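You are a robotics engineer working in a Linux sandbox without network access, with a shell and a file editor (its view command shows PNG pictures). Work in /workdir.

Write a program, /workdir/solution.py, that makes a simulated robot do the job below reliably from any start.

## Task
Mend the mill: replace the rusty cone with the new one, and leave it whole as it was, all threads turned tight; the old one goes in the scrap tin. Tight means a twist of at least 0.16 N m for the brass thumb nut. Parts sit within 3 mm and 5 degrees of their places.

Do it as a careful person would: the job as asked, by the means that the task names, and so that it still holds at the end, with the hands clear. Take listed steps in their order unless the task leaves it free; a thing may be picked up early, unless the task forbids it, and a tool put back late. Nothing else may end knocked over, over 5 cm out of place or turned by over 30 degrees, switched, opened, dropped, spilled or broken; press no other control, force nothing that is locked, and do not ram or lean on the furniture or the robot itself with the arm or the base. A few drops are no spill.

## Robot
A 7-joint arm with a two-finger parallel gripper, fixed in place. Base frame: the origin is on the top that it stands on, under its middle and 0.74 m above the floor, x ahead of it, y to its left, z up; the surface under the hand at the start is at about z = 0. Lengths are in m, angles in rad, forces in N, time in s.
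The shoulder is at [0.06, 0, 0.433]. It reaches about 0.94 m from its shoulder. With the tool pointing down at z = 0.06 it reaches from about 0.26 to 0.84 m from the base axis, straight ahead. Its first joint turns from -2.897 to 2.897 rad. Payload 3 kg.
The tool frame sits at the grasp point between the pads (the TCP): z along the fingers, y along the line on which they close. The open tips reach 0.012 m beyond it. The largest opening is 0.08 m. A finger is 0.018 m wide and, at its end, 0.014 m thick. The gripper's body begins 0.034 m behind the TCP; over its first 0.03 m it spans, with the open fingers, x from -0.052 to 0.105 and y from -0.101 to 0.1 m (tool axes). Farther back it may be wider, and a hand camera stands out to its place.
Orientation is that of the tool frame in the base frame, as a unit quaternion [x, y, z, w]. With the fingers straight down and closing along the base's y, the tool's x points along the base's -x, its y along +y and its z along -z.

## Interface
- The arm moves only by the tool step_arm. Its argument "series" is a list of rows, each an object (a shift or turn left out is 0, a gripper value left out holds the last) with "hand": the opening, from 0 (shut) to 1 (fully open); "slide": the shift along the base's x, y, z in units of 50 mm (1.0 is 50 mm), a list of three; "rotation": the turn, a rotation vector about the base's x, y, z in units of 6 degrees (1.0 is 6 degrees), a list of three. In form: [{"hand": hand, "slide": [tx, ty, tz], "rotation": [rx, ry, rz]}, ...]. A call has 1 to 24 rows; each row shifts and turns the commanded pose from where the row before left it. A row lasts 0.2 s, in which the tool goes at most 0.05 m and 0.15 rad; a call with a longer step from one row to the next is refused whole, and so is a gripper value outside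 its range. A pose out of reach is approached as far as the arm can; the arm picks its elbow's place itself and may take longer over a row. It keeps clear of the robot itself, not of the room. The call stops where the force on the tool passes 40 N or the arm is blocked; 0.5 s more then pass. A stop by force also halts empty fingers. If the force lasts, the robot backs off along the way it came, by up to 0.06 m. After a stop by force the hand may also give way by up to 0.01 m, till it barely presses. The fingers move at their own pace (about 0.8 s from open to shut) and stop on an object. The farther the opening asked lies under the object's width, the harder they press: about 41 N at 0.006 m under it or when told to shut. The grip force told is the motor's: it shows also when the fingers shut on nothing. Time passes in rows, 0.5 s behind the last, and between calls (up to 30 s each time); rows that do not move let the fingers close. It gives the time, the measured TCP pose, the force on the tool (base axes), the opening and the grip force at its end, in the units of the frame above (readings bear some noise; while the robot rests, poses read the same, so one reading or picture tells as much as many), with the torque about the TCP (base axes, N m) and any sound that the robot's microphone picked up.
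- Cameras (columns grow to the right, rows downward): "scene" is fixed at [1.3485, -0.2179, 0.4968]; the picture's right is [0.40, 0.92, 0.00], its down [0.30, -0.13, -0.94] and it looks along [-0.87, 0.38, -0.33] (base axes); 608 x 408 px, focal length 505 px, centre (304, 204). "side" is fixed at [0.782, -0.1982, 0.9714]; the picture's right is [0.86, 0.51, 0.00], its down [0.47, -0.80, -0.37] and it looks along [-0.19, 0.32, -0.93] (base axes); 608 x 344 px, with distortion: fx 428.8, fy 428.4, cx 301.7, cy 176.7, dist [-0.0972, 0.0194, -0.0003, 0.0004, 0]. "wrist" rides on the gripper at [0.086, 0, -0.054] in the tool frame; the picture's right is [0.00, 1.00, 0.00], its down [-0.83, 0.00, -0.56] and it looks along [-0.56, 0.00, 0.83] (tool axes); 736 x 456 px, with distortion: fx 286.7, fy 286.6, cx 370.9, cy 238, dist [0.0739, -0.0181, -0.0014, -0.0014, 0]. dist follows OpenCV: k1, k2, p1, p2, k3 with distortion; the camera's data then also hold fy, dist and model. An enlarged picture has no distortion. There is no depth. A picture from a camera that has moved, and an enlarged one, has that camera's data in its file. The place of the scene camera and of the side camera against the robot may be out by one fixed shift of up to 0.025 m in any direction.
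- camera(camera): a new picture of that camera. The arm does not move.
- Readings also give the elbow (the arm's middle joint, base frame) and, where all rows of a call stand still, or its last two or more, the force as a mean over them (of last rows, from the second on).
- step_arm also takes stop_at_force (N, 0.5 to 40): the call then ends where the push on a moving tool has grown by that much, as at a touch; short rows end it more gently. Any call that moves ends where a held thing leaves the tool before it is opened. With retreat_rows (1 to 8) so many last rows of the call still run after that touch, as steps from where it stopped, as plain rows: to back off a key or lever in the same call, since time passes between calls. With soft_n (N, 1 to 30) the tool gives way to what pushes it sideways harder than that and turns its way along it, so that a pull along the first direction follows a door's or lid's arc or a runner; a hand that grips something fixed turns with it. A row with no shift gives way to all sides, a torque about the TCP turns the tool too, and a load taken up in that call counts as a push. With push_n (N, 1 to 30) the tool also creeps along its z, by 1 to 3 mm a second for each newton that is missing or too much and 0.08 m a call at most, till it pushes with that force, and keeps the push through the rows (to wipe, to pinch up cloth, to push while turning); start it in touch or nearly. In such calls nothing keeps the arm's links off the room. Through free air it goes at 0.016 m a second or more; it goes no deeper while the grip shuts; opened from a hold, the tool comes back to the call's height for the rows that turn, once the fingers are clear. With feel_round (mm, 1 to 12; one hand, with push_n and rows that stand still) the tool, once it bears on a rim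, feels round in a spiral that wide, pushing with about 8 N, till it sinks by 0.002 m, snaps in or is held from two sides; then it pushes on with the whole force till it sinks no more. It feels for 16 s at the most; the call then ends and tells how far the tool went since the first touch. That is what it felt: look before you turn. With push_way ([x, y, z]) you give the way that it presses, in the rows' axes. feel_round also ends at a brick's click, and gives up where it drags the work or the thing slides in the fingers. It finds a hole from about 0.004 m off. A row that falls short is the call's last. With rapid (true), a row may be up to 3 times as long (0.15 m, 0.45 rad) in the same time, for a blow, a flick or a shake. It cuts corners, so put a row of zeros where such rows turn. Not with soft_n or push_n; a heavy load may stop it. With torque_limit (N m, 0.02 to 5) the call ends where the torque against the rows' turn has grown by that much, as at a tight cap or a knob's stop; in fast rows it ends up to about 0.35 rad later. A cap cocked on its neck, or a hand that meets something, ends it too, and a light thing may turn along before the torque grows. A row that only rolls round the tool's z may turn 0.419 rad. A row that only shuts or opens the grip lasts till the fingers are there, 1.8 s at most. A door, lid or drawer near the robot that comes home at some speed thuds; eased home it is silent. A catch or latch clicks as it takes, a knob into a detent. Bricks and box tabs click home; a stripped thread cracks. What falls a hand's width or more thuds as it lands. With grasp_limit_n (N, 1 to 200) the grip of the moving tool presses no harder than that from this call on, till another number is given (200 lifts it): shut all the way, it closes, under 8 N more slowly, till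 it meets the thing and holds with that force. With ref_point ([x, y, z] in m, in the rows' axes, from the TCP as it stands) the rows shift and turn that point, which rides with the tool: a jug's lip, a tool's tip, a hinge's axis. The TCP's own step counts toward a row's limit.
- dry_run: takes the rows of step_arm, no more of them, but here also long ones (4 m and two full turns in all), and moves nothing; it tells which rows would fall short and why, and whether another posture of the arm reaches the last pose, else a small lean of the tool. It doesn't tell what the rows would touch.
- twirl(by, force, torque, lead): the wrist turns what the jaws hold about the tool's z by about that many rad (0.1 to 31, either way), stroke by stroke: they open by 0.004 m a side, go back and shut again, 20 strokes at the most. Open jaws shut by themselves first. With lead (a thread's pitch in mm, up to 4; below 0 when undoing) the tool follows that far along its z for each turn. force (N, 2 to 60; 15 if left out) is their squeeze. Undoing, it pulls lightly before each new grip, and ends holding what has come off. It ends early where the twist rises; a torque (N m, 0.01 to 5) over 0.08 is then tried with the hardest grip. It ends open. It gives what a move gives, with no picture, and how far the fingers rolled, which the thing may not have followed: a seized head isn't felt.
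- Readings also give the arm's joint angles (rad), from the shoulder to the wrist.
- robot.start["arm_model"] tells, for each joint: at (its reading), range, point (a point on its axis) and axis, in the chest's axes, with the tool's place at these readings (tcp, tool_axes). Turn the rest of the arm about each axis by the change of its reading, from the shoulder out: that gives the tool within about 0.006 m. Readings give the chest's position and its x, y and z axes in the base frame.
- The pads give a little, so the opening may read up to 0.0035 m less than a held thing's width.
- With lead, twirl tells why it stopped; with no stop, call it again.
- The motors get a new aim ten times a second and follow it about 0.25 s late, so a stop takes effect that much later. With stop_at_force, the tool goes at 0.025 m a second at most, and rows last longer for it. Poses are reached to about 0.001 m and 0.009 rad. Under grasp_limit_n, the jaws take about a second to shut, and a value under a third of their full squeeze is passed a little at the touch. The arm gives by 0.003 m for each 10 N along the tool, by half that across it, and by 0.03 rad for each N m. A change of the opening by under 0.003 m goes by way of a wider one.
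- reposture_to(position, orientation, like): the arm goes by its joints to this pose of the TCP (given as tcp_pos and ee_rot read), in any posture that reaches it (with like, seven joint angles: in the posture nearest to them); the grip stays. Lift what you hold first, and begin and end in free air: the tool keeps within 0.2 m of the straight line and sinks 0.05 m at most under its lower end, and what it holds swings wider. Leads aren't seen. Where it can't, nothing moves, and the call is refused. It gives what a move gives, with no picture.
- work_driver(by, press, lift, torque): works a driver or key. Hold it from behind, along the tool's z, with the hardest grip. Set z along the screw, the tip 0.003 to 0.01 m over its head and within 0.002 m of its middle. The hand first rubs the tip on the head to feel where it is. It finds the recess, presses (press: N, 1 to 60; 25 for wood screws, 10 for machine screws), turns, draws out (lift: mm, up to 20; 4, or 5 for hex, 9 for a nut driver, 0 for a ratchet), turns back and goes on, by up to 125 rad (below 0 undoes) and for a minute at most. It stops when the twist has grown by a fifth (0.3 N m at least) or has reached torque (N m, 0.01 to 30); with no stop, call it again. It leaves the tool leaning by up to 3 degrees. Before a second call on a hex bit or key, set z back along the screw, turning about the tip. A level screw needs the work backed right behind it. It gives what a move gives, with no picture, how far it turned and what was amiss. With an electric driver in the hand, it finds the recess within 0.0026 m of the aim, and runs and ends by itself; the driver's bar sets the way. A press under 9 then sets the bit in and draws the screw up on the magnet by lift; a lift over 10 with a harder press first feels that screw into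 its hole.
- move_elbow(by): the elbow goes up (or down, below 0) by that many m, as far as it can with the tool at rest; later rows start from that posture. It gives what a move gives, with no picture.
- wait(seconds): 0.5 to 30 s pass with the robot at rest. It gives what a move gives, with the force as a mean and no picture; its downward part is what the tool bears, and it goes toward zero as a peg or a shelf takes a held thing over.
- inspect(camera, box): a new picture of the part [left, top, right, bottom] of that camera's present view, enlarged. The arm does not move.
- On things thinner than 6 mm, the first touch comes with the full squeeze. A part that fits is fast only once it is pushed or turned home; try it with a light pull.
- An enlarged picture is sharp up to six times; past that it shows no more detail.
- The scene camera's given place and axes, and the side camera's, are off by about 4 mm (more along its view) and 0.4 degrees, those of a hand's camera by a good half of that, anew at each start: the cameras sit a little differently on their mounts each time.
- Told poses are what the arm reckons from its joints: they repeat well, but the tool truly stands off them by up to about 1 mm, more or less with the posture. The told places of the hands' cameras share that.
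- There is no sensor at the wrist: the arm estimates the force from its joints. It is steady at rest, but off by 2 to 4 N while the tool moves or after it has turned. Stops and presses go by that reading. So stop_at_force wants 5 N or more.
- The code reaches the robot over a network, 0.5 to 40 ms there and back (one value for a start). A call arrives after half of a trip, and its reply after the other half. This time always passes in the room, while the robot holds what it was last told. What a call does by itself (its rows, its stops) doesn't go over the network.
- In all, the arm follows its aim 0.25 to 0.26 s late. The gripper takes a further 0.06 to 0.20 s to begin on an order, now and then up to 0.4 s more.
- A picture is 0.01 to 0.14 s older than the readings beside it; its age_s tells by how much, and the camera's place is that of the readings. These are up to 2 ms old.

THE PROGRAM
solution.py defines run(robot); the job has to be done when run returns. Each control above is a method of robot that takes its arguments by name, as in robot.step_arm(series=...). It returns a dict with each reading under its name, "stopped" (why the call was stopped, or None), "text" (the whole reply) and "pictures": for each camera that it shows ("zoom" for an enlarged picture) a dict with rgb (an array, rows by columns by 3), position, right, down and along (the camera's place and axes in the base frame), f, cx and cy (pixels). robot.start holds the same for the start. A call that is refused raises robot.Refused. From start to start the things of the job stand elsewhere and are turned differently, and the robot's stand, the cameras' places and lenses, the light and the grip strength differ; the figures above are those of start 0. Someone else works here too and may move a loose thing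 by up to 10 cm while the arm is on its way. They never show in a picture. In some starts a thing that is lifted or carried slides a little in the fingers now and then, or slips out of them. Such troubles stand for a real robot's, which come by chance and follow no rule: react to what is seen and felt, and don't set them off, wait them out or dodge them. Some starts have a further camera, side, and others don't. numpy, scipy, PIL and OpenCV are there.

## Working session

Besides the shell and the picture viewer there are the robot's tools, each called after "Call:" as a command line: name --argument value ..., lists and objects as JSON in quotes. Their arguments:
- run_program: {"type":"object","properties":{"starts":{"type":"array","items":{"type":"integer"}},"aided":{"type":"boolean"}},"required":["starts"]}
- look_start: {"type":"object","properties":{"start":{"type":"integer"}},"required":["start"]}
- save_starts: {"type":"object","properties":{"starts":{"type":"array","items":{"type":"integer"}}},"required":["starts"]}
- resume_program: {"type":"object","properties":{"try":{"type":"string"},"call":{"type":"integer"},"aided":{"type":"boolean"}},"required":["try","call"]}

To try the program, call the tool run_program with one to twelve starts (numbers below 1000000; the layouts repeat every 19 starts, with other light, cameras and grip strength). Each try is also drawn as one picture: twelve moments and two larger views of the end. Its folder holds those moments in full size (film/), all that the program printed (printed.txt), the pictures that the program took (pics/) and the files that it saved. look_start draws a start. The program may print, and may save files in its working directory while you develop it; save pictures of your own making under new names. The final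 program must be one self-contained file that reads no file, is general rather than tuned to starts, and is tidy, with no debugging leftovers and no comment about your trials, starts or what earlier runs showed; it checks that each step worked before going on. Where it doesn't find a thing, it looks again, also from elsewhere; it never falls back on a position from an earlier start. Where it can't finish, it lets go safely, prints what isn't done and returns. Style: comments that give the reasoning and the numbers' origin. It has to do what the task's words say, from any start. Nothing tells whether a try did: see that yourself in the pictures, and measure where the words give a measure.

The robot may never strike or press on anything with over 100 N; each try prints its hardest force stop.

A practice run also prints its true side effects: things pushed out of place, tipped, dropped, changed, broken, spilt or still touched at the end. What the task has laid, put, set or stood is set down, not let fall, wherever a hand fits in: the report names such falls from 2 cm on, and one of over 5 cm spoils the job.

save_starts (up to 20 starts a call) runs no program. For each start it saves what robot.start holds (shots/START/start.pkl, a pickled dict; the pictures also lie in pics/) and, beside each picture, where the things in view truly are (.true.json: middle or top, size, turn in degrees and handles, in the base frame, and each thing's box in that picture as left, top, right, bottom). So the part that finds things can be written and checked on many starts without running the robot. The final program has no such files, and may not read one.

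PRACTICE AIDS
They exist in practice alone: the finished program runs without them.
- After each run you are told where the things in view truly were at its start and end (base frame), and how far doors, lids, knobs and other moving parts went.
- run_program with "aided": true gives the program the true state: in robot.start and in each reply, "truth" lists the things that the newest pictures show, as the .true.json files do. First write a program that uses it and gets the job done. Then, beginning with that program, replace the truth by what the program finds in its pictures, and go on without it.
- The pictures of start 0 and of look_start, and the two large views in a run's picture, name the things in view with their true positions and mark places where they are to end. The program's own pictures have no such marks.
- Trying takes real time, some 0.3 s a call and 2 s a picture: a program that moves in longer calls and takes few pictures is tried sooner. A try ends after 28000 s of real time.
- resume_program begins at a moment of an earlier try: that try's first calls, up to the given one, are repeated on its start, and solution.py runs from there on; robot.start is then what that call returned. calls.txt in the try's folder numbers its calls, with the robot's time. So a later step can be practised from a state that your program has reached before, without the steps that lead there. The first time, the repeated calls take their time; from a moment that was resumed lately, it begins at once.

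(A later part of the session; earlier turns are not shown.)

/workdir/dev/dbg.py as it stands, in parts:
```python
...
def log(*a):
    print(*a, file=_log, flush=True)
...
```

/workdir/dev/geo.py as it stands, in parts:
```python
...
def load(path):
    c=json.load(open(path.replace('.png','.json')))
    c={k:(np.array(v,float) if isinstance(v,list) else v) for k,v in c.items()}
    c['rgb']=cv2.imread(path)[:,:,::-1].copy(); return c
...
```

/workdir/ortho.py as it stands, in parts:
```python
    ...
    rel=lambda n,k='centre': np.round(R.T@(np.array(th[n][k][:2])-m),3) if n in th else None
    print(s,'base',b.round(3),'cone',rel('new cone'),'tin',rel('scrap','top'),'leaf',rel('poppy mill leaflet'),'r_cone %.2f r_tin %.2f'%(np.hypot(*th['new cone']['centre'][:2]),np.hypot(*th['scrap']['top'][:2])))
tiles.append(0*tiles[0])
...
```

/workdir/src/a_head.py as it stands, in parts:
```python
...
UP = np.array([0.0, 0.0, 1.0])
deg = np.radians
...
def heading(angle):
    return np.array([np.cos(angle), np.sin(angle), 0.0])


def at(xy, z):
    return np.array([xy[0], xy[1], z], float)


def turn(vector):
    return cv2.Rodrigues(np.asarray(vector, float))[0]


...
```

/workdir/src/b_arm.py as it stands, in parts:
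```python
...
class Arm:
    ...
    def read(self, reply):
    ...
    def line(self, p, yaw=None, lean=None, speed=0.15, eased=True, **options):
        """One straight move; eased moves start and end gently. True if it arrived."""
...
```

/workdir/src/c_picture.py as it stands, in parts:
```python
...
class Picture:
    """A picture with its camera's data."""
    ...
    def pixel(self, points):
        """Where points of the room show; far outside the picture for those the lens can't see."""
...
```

View /workdir/m.png

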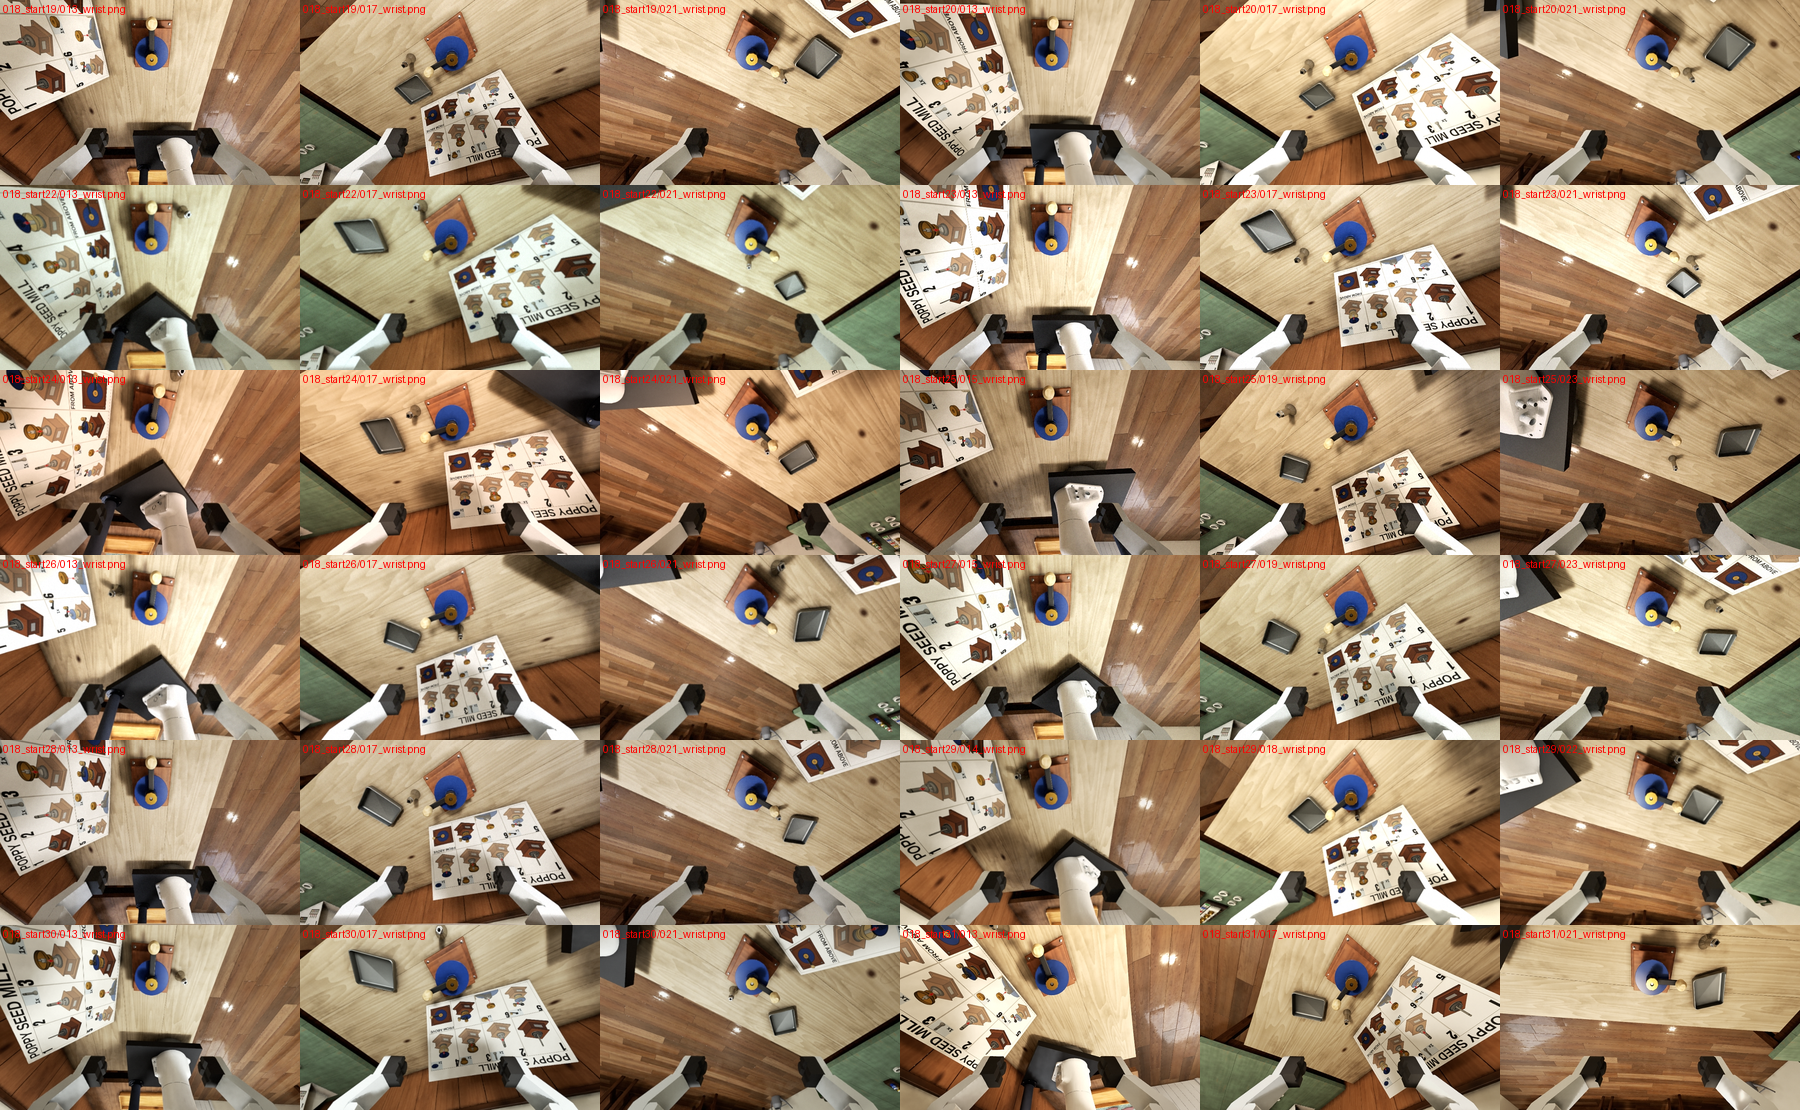

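```bash
cd /workdir && cat > dev/off.py <<'EOF'
import sys, json, glob, re, pickle, os
def src(*names):
    g = {}
    exec(compile(''.join(open('/workdir/src/%s.py' % n).read() for n in names), 'src', 'exec'), g); return g
import numpy as np, cv2
np.set_printoptions(precision=4, suppress=True, linewidth=190)
def data(path):
    c = json.load(open(path.replace('.png', '.json'))); c['rgb'] = cv2.imread(path)[:, :, ::-1].copy(); return c
def truths(s):
    th = {}
    for f in glob.glob(f'/workdir/shots/{s%19}/pics/*.true.json'):
        for t in json.load(open(f))['things']: th[t['name']] = t
    return th
def start(s): return pickle.load(open(f'/workdir/shots/{s%19}/start.pkl', 'rb'))
def tagged(run):
    """pictures of a survey run by tag"""
    files = sorted(f for f in glob.glob(run + '/pics/*.png') if 'scene' not in f and 'side' not in f and '/000_' not in f)
    tags = [l.split()[1] for l in open(run + '/log.txt') if l.startswith('PIC')]
    out = {}
    for f, t in zip(files, tags): out.setdefault(t, []).append(f)
    return out
RUNS = sorted(glob.glob('/workdir/runs/01[789]_start*'), key=lambda r: int(r.split('start')[-1]))
def num(r): return int(r.split('start')[-1])
def sheet(tiles, cols, out='/workdir/m.png', scale=1):
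    tiles = [np.clip(t, 0, 255).astype(np.uint8) if t.ndim == 3 else np.dstack([np.clip(t, 0, 255).astype(np.uint8)] * 3) for t in tiles]
    h = max(t.shape[0] for t in tiles); w = max(t.shape[1] for t in tiles)
    tiles = [np.pad(t, ((0, h - t.shape[0] + 2), (0, w - t.shape[1] + 2), (0, 0))) for t in tiles]
    while len(tiles) % cols: tiles.append(0 * tiles[0])
    im = np.vstack([np.hstack(tiles[i:i + cols]) for i in range(0, len(tiles), cols)])[:, :, ::-1]
    if scale != 1: im = cv2.resize(im, None, fx=scale, fy=scale, interpolation=cv2.INTER_AREA if scale < 1 else cv2.INTER_LINEAR)
    cv2.imwrite(out, im)
EOF
cat > /tmp/a.py <<'EOF'
import sys; sys.path.insert(0,'/workdir/dev')
from off import *
globals().update(src('a_head','c_picture'))
tiles=[]
for r in RUNS:
    s=num(r); T=truths(s); M=np.array(T['brass hopper']['centre']); Y=deg(T['brass hopper']['yaw'])
    P=[Picture(data(f)) for f in tagged(r)['survey']]
    xs=np.arange(-0.4,0.45,0.004); ys=np.arange(0.4,-0.35,-0.004); X,Yy=np.meshgrid(xs,ys); G=np.dstack([X,Yy,0*X])@turn(UP*Y).T+at(M,0)
    p=P[1 if s%2 else 2]
    uv=p.pixel(G).astype(np.float32); im=cv2.remap(cv2.GaussianBlur(p.rgb,(0,0),1),uv[...,0],uv[...,1],cv2.INTER_LINEAR)
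    ring=(np.hypot(X,Yy)>0.13)&(np.hypot(X,Yy)<0.22)&(im.sum(2)>0)
    L=np.log(im+8); a=L[...,0]-L[...,1]; b=L[...,1]-L[...,2]
    a0,b0=np.median(a[ring]),np.median(b[ring]); print(s,'table',np.median(im[ring],0),'a %.3f b %.3f'%(a0,b0))
    tiles+=[im,128+(a-a0)*500,128+(b-b0)*500]
sheet(tiles,9)
EOF
python3 /tmp/a.py
```

```text
2 table [229.918  216.4066 188.8544] a 0.055 b 0.122
19 table [193.605  169.6638 131.1827] a 0.122 b 0.241
20 table [229.2644 206.5608 167.9125] a 0.101 b 0.198
22 table [219.6235 215.697  178.1313] a 0.017 b 0.183
23 table [220.3279 199.9152 161.7642] a 0.092 b 0.197
24 table [238.833  199.1424 152.5361] a 0.173 b 0.252
25 table [209.743  177.7505 132.1556] a 0.161 b 0.284
26 table [226.0934 208.4857 177.2993] a 0.077 b 0.155
27 table [211.7738 194.9646 156.1166] a 0.078 b 0.212
28 table [207.1846 190.4829 162.0085] a 0.081 b 0.152
29 table [223.607  198.7249 153.2307] a 0.107 b 0.240
30 table [199.2804 186.6108 156.9862] a 0.062 b 0.161
31 table [198.0162 172.1262 127.834 ] a 0.130 b 0.279
```

View /workdir/m.png

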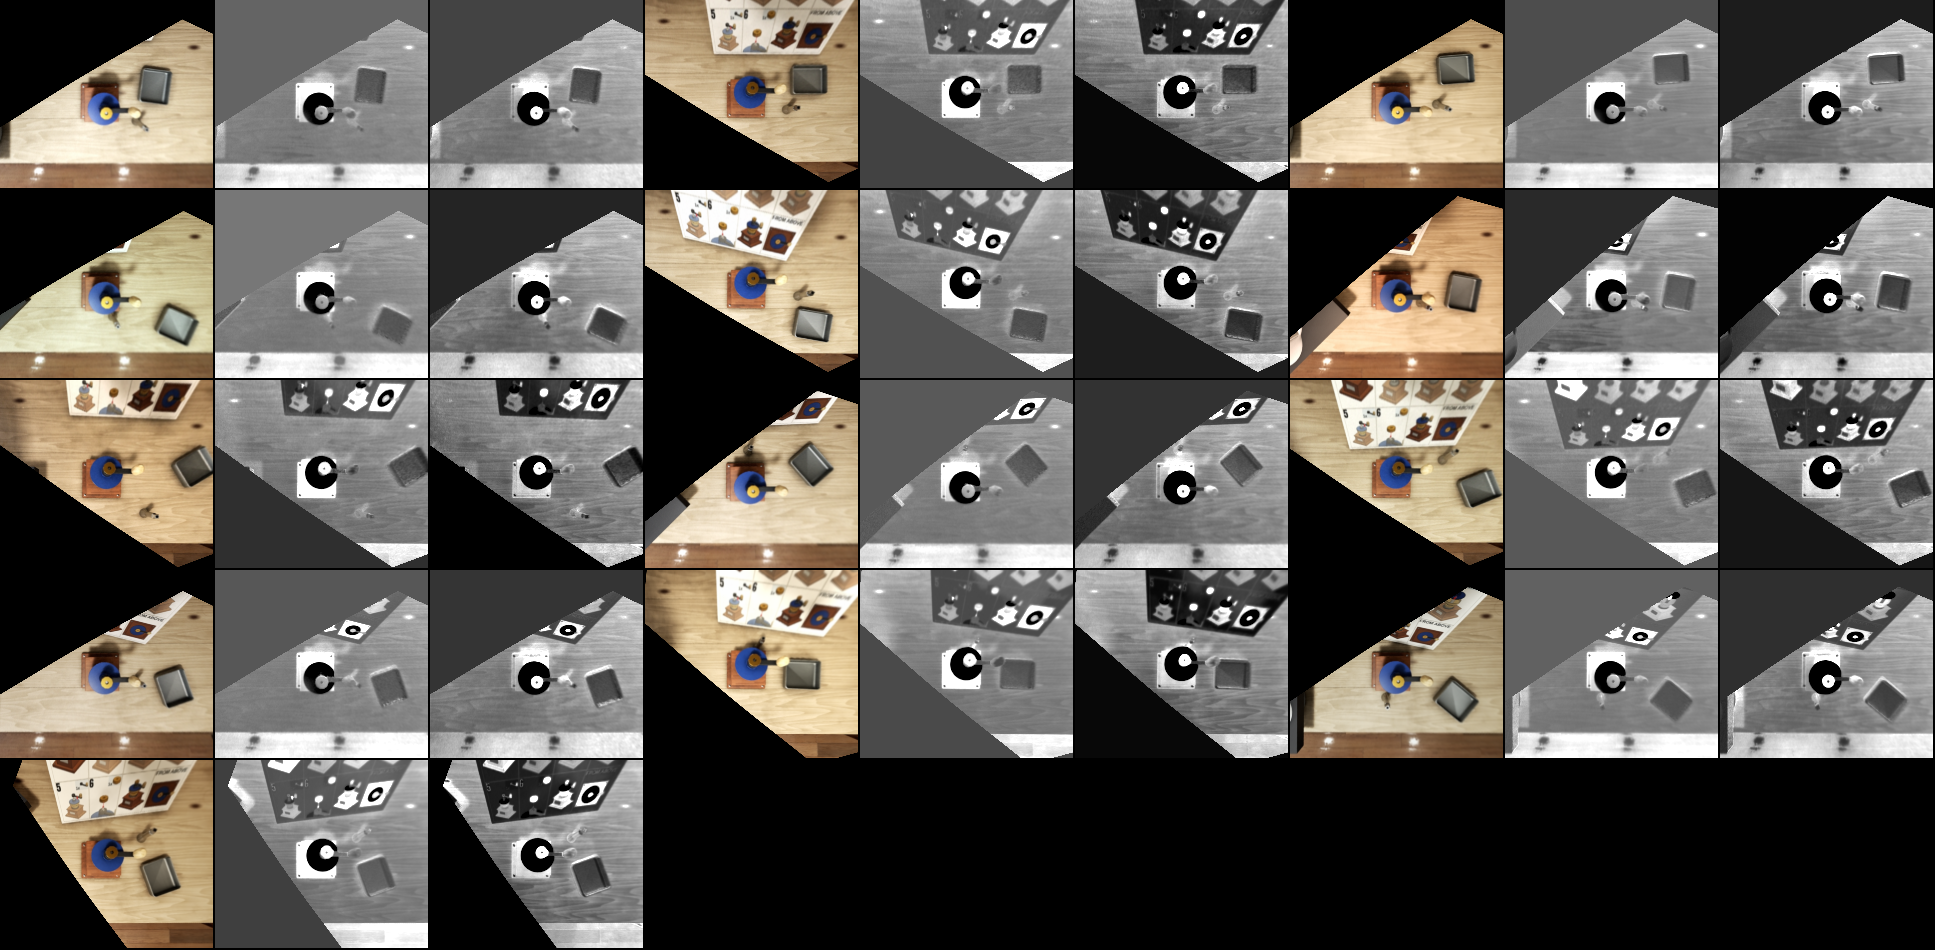

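```bash
cd /workdir && cat > /tmp/a.py <<'EOF'
import sys; sys.path.insert(0,'/workdir/dev')
from off import *
globals().update(src('a_head','c_picture'))
tiles=[]
for r in RUNS[:12]:
    s=num(r); T=truths(s); M=np.array(T['brass hopper']['centre']); Y=deg(T['brass hopper']['yaw'])
    t=np.full((300,300,3),255,np.uint8)
    for f in tagged(r)['survey']:
        p=Picture(data(f)); rng=np.random.default_rng(0)
        def samp(G,col):
            uv=p.pixel(G).astype(np.float32); ok=(uv>2).all(1)&(uv<[733,300]).all(1)
            if not ok.any(): return
            im=cv2.remap(cv2.GaussianBlur(p.rgb,(0,0),1),uv[ok,0][None],uv[ok,1][None],cv2.INTER_LINEAR)[0]
            w=np.log(im[:,0]+8)-np.log(im[:,2]+8)
            for g,v in zip(im[:,1],w): cv2.circle(t,(int(g),int(np.clip(250-v*250,0,299))),0,col,-1)
        F=turn(UP*Y)
        def box(x0,x1,y0,y1,n,z=0): return np.c_[rng.uniform(x0,x1,n),rng.uniform(y0,y1,n),np.full(n,z)]
        samp(box(-0.25,-0.11,-0.24,0.09,1500)@F.T+at(M,0),(0,160,0)); samp(box(-0.2,0.4,-0.245,-0.2,1000)@F.T+at(M,0),(0,160,0))
        samp(box(-0.2,0.4,-0.35,-0.27,500)@F.T+at(M,0),(200,0,0))
        samp(box(-0.05,0.05,-0.04,0.04,400,0.01)@turn(UP*deg(T['scrap']['yaw'])).T+at(T['scrap']['top'],0),(0,0,255))
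    cv2.putText(t,str(s),(5,20),0,0.6,(0,0,0),1)
    for v in (0,0.2,0.4,0.6,0.8): cv2.line(t,(0,int(250-v*250)),(8,int(250-v*250)),(0,0,0))
    tiles.append(t)
sheet(tiles,6)
EOF
python3 /tmp/a.py
```

```text
(no output)
```

View /workdir/m.png

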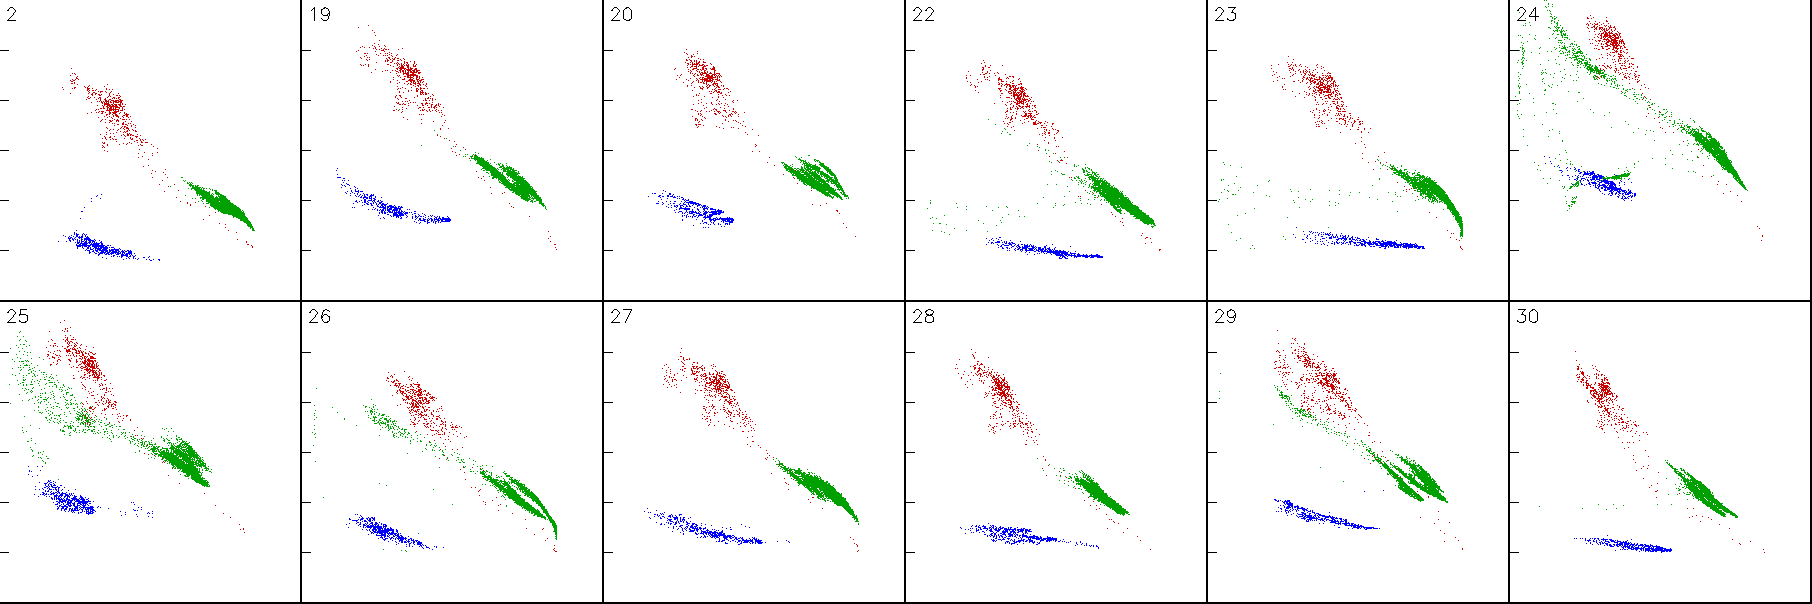

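```bash
cd /workdir && cat > /tmp/a.py <<'EOF'
import sys; sys.path.insert(0,'/workdir/dev')
from off import *
globals().update(src('a_head','c_picture'))
tiles=[]
for r in RUNS[:12]:
    s=num(r); T=truths(s); M=np.array(T['brass hopper']['centre']); Y=deg(T['brass hopper']['yaw'])
    t=np.full((300,300,3),255,np.uint8); t2=t.copy()
    for f in tagged(r)['survey']:
        p=Picture(data(f)); rng=np.random.default_rng(0)
        def samp(G,col):
            uv=p.pixel(G).astype(np.float32); ok=(uv>2).all(1)&(uv<[733,300]).all(1)
            if not ok.any(): return
            im=cv2.remap(cv2.GaussianBlur(p.rgb,(0,0),1),uv[ok,0][None],uv[ok,1][None],cv2.INTER_LINEAR)[0]
            L=np.log((im+5)/(275-im)); w=L[:,0]-L[:,2]; a=L[:,0]-L[:,1]
            for g,v,aa in zip(im[:,1],w,a): cv2.circle(t,(int(g),int(np.clip(250-v*150,0,299))),0,col,-1); cv2.circle(t2,(int(60+aa*200),int(np.clip(250-v*150,0,299))),0,col,-1)
        F=turn(UP*Y)
        def box(x0,x1,y0,y1,n,z=0): return np.c_[rng.uniform(x0,x1,n),rng.uniform(y0,y1,n),np.full(n,z)]
        samp(box(-0.25,-0.11,-0.24,0.09,1500)@F.T+at(M,0),(0,160,0)); samp(box(-0.2,0.4,-0.245,-0.2,1000)@F.T+at(M,0),(0,160,0))
        samp(box(-0.2,0.4,-0.35,-0.27,500)@F.T+at(M,0),(200,0,0))
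        samp(box(-0.05,0.05,-0.04,0.04,400,0.01)@turn(UP*deg(T['scrap']['yaw'])).T+at(T['scrap']['top'],0),(0,0,255))
        if 'poppy mill leaflet' in T:
            L_=T['poppy mill leaflet']; b=box(-0.2,0.2,0.0,0.02,300); b[:,2]=b[:,1]*2; b[:,1]-=0.09
            samp(b@turn(UP*deg(L_['yaw'])).T+at(L_['centre'],0),(0,0,0))
    cv2.putText(t,str(s),(5,20),0,0.6,(0,0,0),1)
    for v in (0,0.5,1,1.5): cv2.line(t,(0,int(250-v*150)),(8,int(250-v*150)),(0,0,0))
    tiles+=[t,t2]
sheet(tiles,6,scale=0.8)
EOF
python3 /tmp/a.py
```

```text
(no output)
```

View /workdir/m.png

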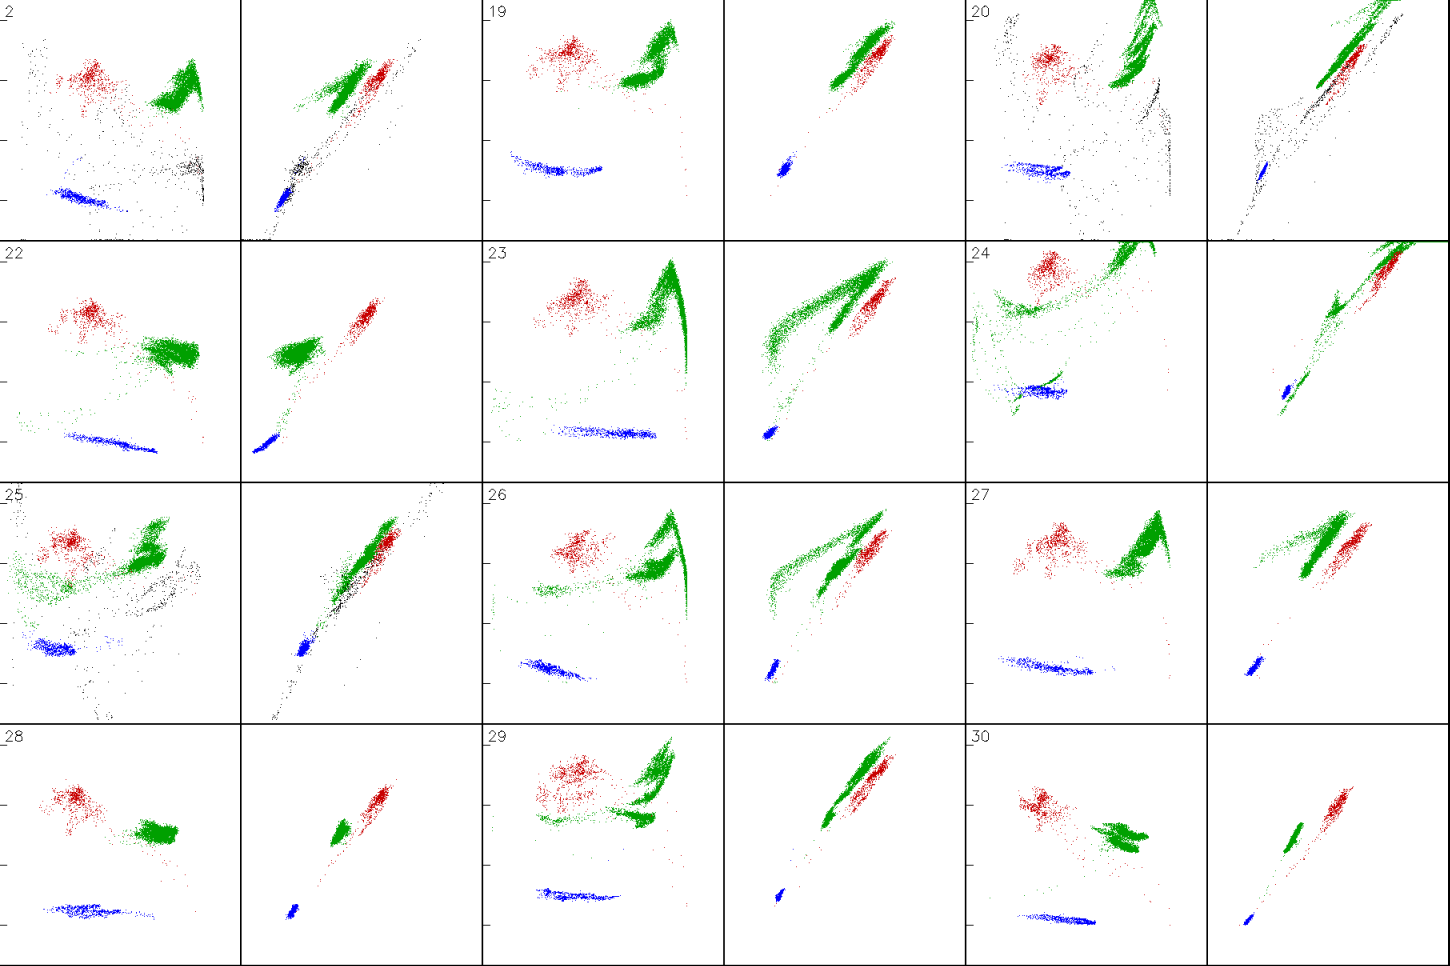

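```bash
cd /workdir && cat >> src/c_picture.py <<'EOF'

    def sample(self, points, blur=0.0):
        """Colours at points of the room (rows x columns x 3); NaN where the picture doesn't show them."""
        rgb = cv2.GaussianBlur(self.rgb, (0, 0), blur) if blur else self.rgb
        pixel = self.pixel(points).astype(np.float32)
        return cv2.remap(rgb, pixel[..., 0], pixel[..., 1], cv2.INTER_LINEAR, borderValue=(np.nan,) * 3)

    def blank(self, points):
        """Forget the part of the picture that the convex body spanned by `points` hides."""
        pixel = self.pixel(points)
        pixel = pixel[pixel[:, 0] > -1e4]
        if len(pixel) > 2:
            cv2.fillConvexPoly(self.rgb, cv2.convexHull(np.round(pixel).astype(np.int32)), (np.nan,) * 3)


def ring(centre, radius, count=24):
    angle = np.arange(count) * 2 * np.pi / count
    return np.asarray(centre) + radius * np.stack([np.cos(angle), np.sin(angle), 0 * angle], -1)


def grid(centre, reach, step, z=0.0):
    """Level square of points round `centre`; the first index runs along x."""
    line = np.arange(-round(reach / step), round(reach / step) + 1) * step
    return np.stack(np.broadcast_arrays(centre[0] + line[:, None], centre[1] + line, z), -1)
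EOF
cat > /tmp/a.py <<'EOF'
import sys; sys.path.insert(0,'/workdir/dev')
from off import *
import warnings; warnings.simplefilter('ignore')
globals().update(src('a_head','c_picture'))
tiles=[]
def tints(rgb):
    L=np.log(rgb+8); g=rgb[...,1]-200
    return np.stack([L[...,0]-L[...,2]+0.0027*g, L[...,0]-L[...,1]+0.001*g],-1)
for r in RUNS:
    s=num(r); T=truths(s); M=at(T['brass hopper']['centre'],0); Y=deg(T['brass hopper']['yaw'])
    P=[Picture(data(f)) for f in tagged(r)['survey']]
    G=grid([0.05,0.05],0.42,0.004)@turn(UP*Y).T+M; rad=np.linalg.norm(G-M,axis=-1)
    V=[]
    for p in P:
        p.rgb[305:]=np.nan
        p.blank(np.vstack([ring(M,0.106),ring(M+UP*0.08,0.086),ring(M+UP*0.145,0.048)])); K=M+heading(Y)*0.07
        p.blank(np.vstack([ring(M+UP*0.19,0.016),ring(M+UP*0.15,0.016),ring(K+UP*0.197,0.014),ring(K+UP*0.155,0.014)]))
        V.append(p.sample(G,1.0))
    V=np.array(V); t=tints(V); wood=np.nanmedian(t[:,rad<0.22].reshape(-1,2),0); t-=wood
    ok=(np.abs(t[...,0])<0.085)&(np.abs(t[...,1])<0.05); seen=np.isfinite(t[...,0])
    share=ok.sum(0)/np.maximum(seen.sum(0),1)
    R=lambda a: np.rot90(np.nan_to_num(a))
    tiles+=[R(np.nanmean(V,0)),R(128+400*np.nanmean(t[...,0],0)),R(128+800*np.nanmean(t[...,1],0)),R(share*255)]
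sheet(tiles,8)
EOF
python3 /tmp/a.py
```

```text
(no output)
```

View /workdir/m.png

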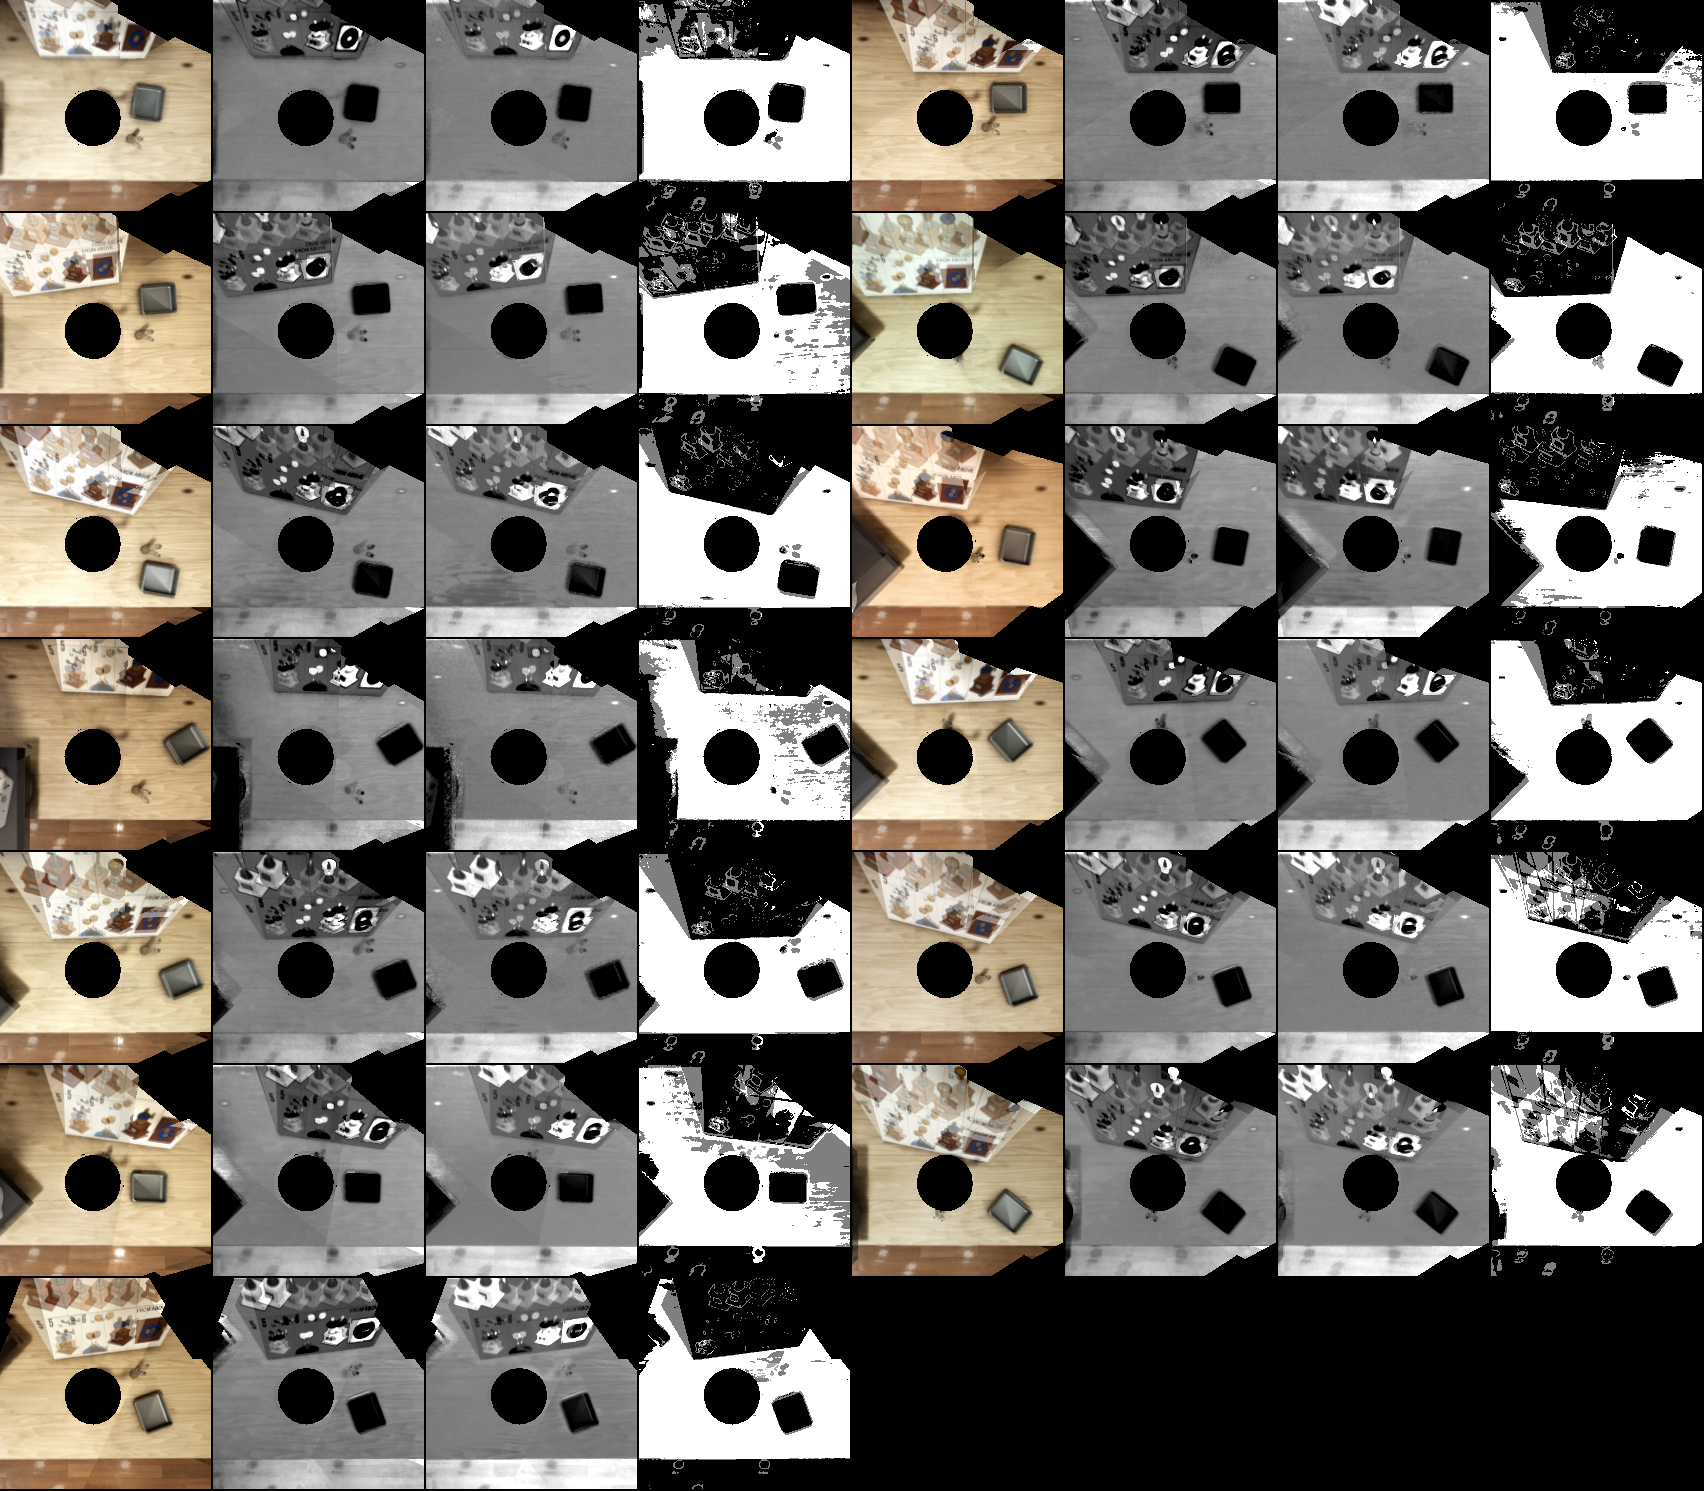

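```bash
cd /workdir && cat > /tmp/a.py <<'EOF'
import sys; sys.path.insert(0,'/workdir/dev')
from off import *
tiles=[]
for r in [RUNS[i] for i in (1,3,4,5)]:
    t=tagged(r)['cal']
    tiles+=[data(f)['rgb'][:,110:626] for f in t[3:]]+[data(t[0])['rgb'][:,110:626]]
sheet(tiles,4,scale=0.8)
EOF
python3 /tmp/a.py
```

```text
(no output)
```

View /workdir/m.png

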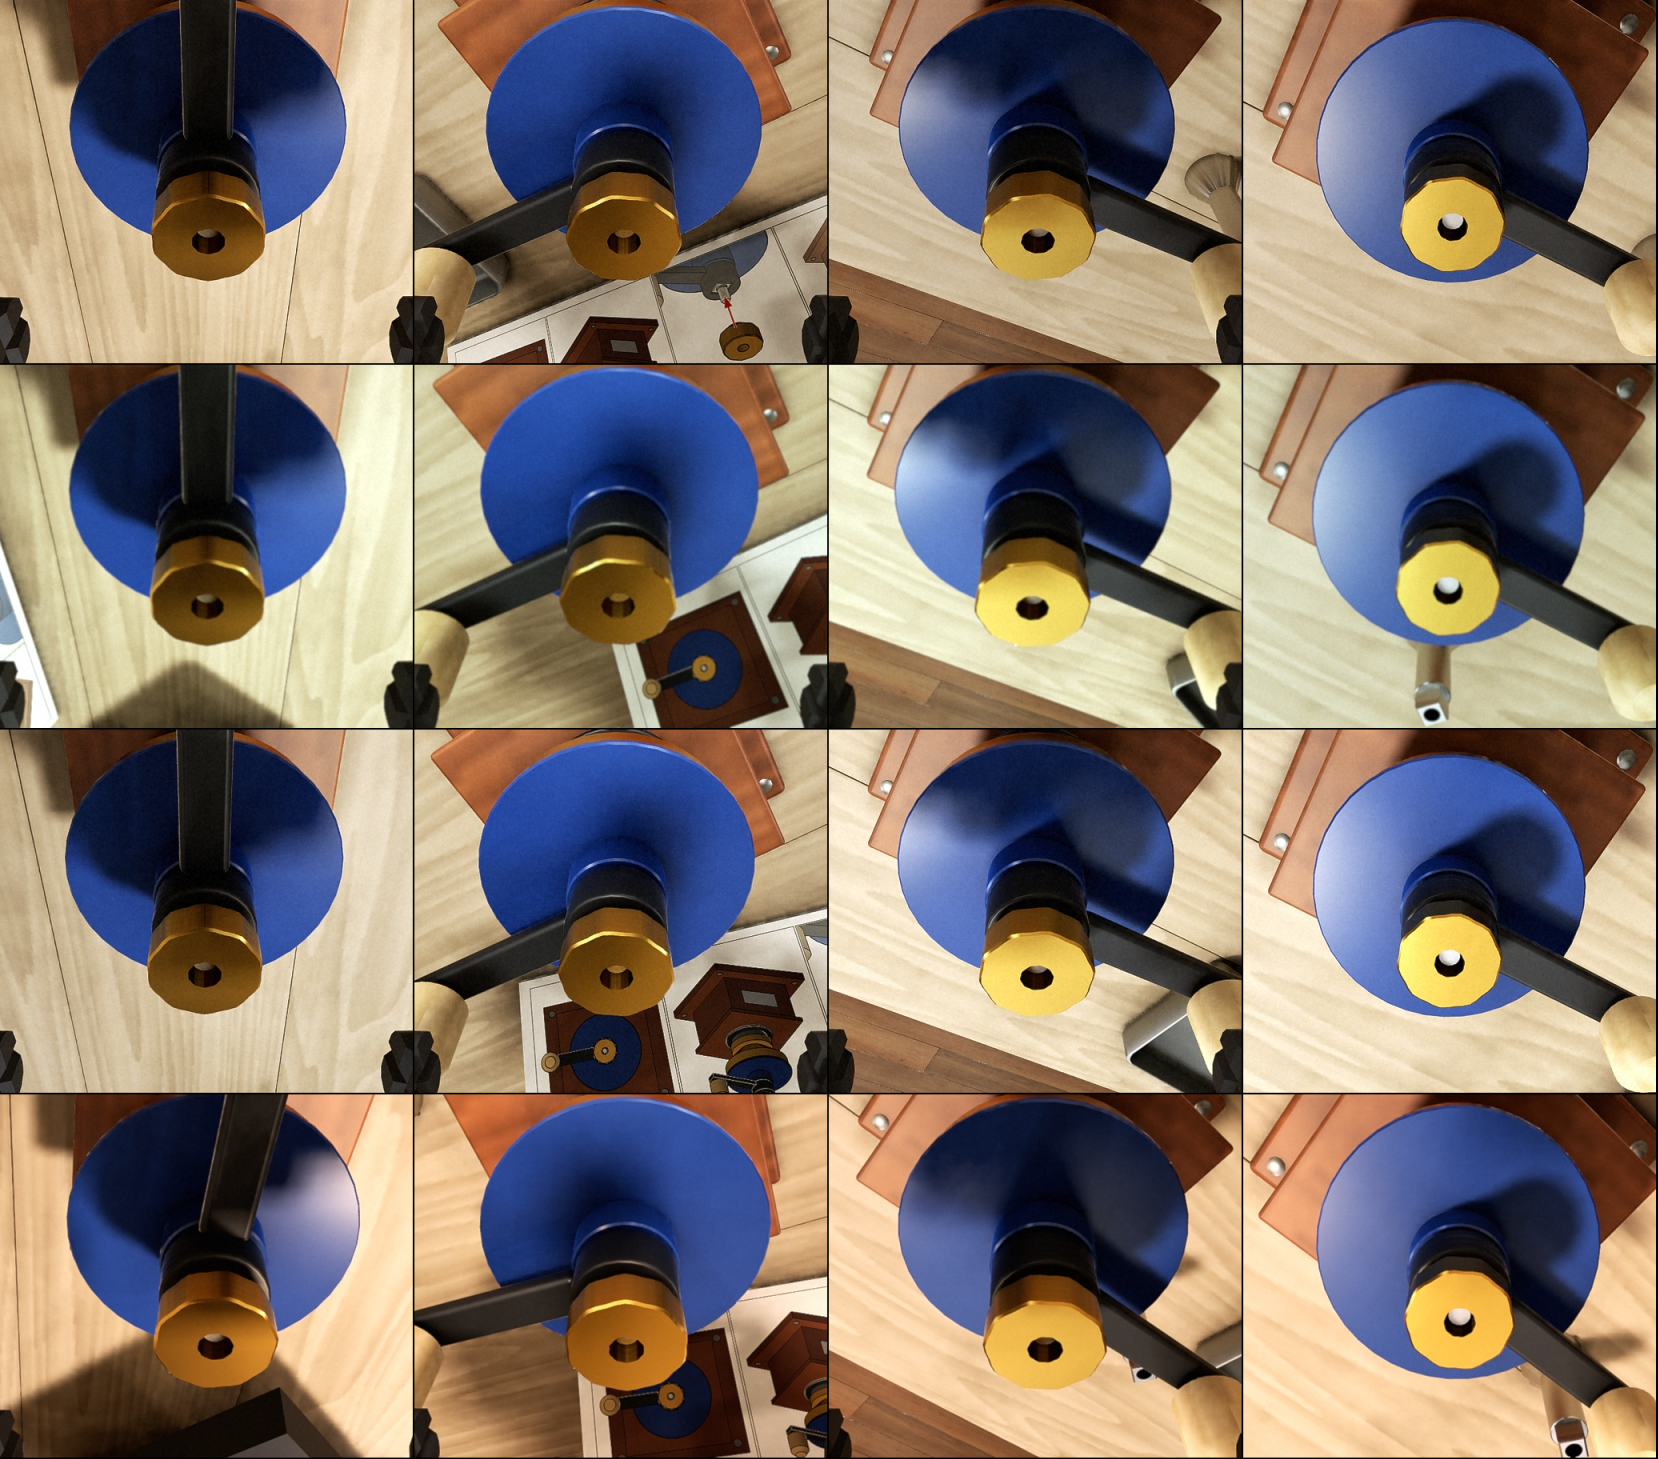

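```bash
cd /workdir && cat > /tmp/a.py <<'EOF'
import sys; sys.path.insert(0,'/workdir/dev')
from off import *
tiles=[]
for r in [RUNS[i] for i in (1,2,4,6)]:
    t=tagged(r); c=[f for f in t['cone'] if 'zoom' in f]
    tiles+=[data(f)['rgb'][:,200:536] for f in c[:2]+t['held'][:3]]
sheet(tiles,10,scale=0.55)
sheet(tiles[:10],5,scale=1)
EOF
python3 /tmp/a.py
```

```text
(no output)
```

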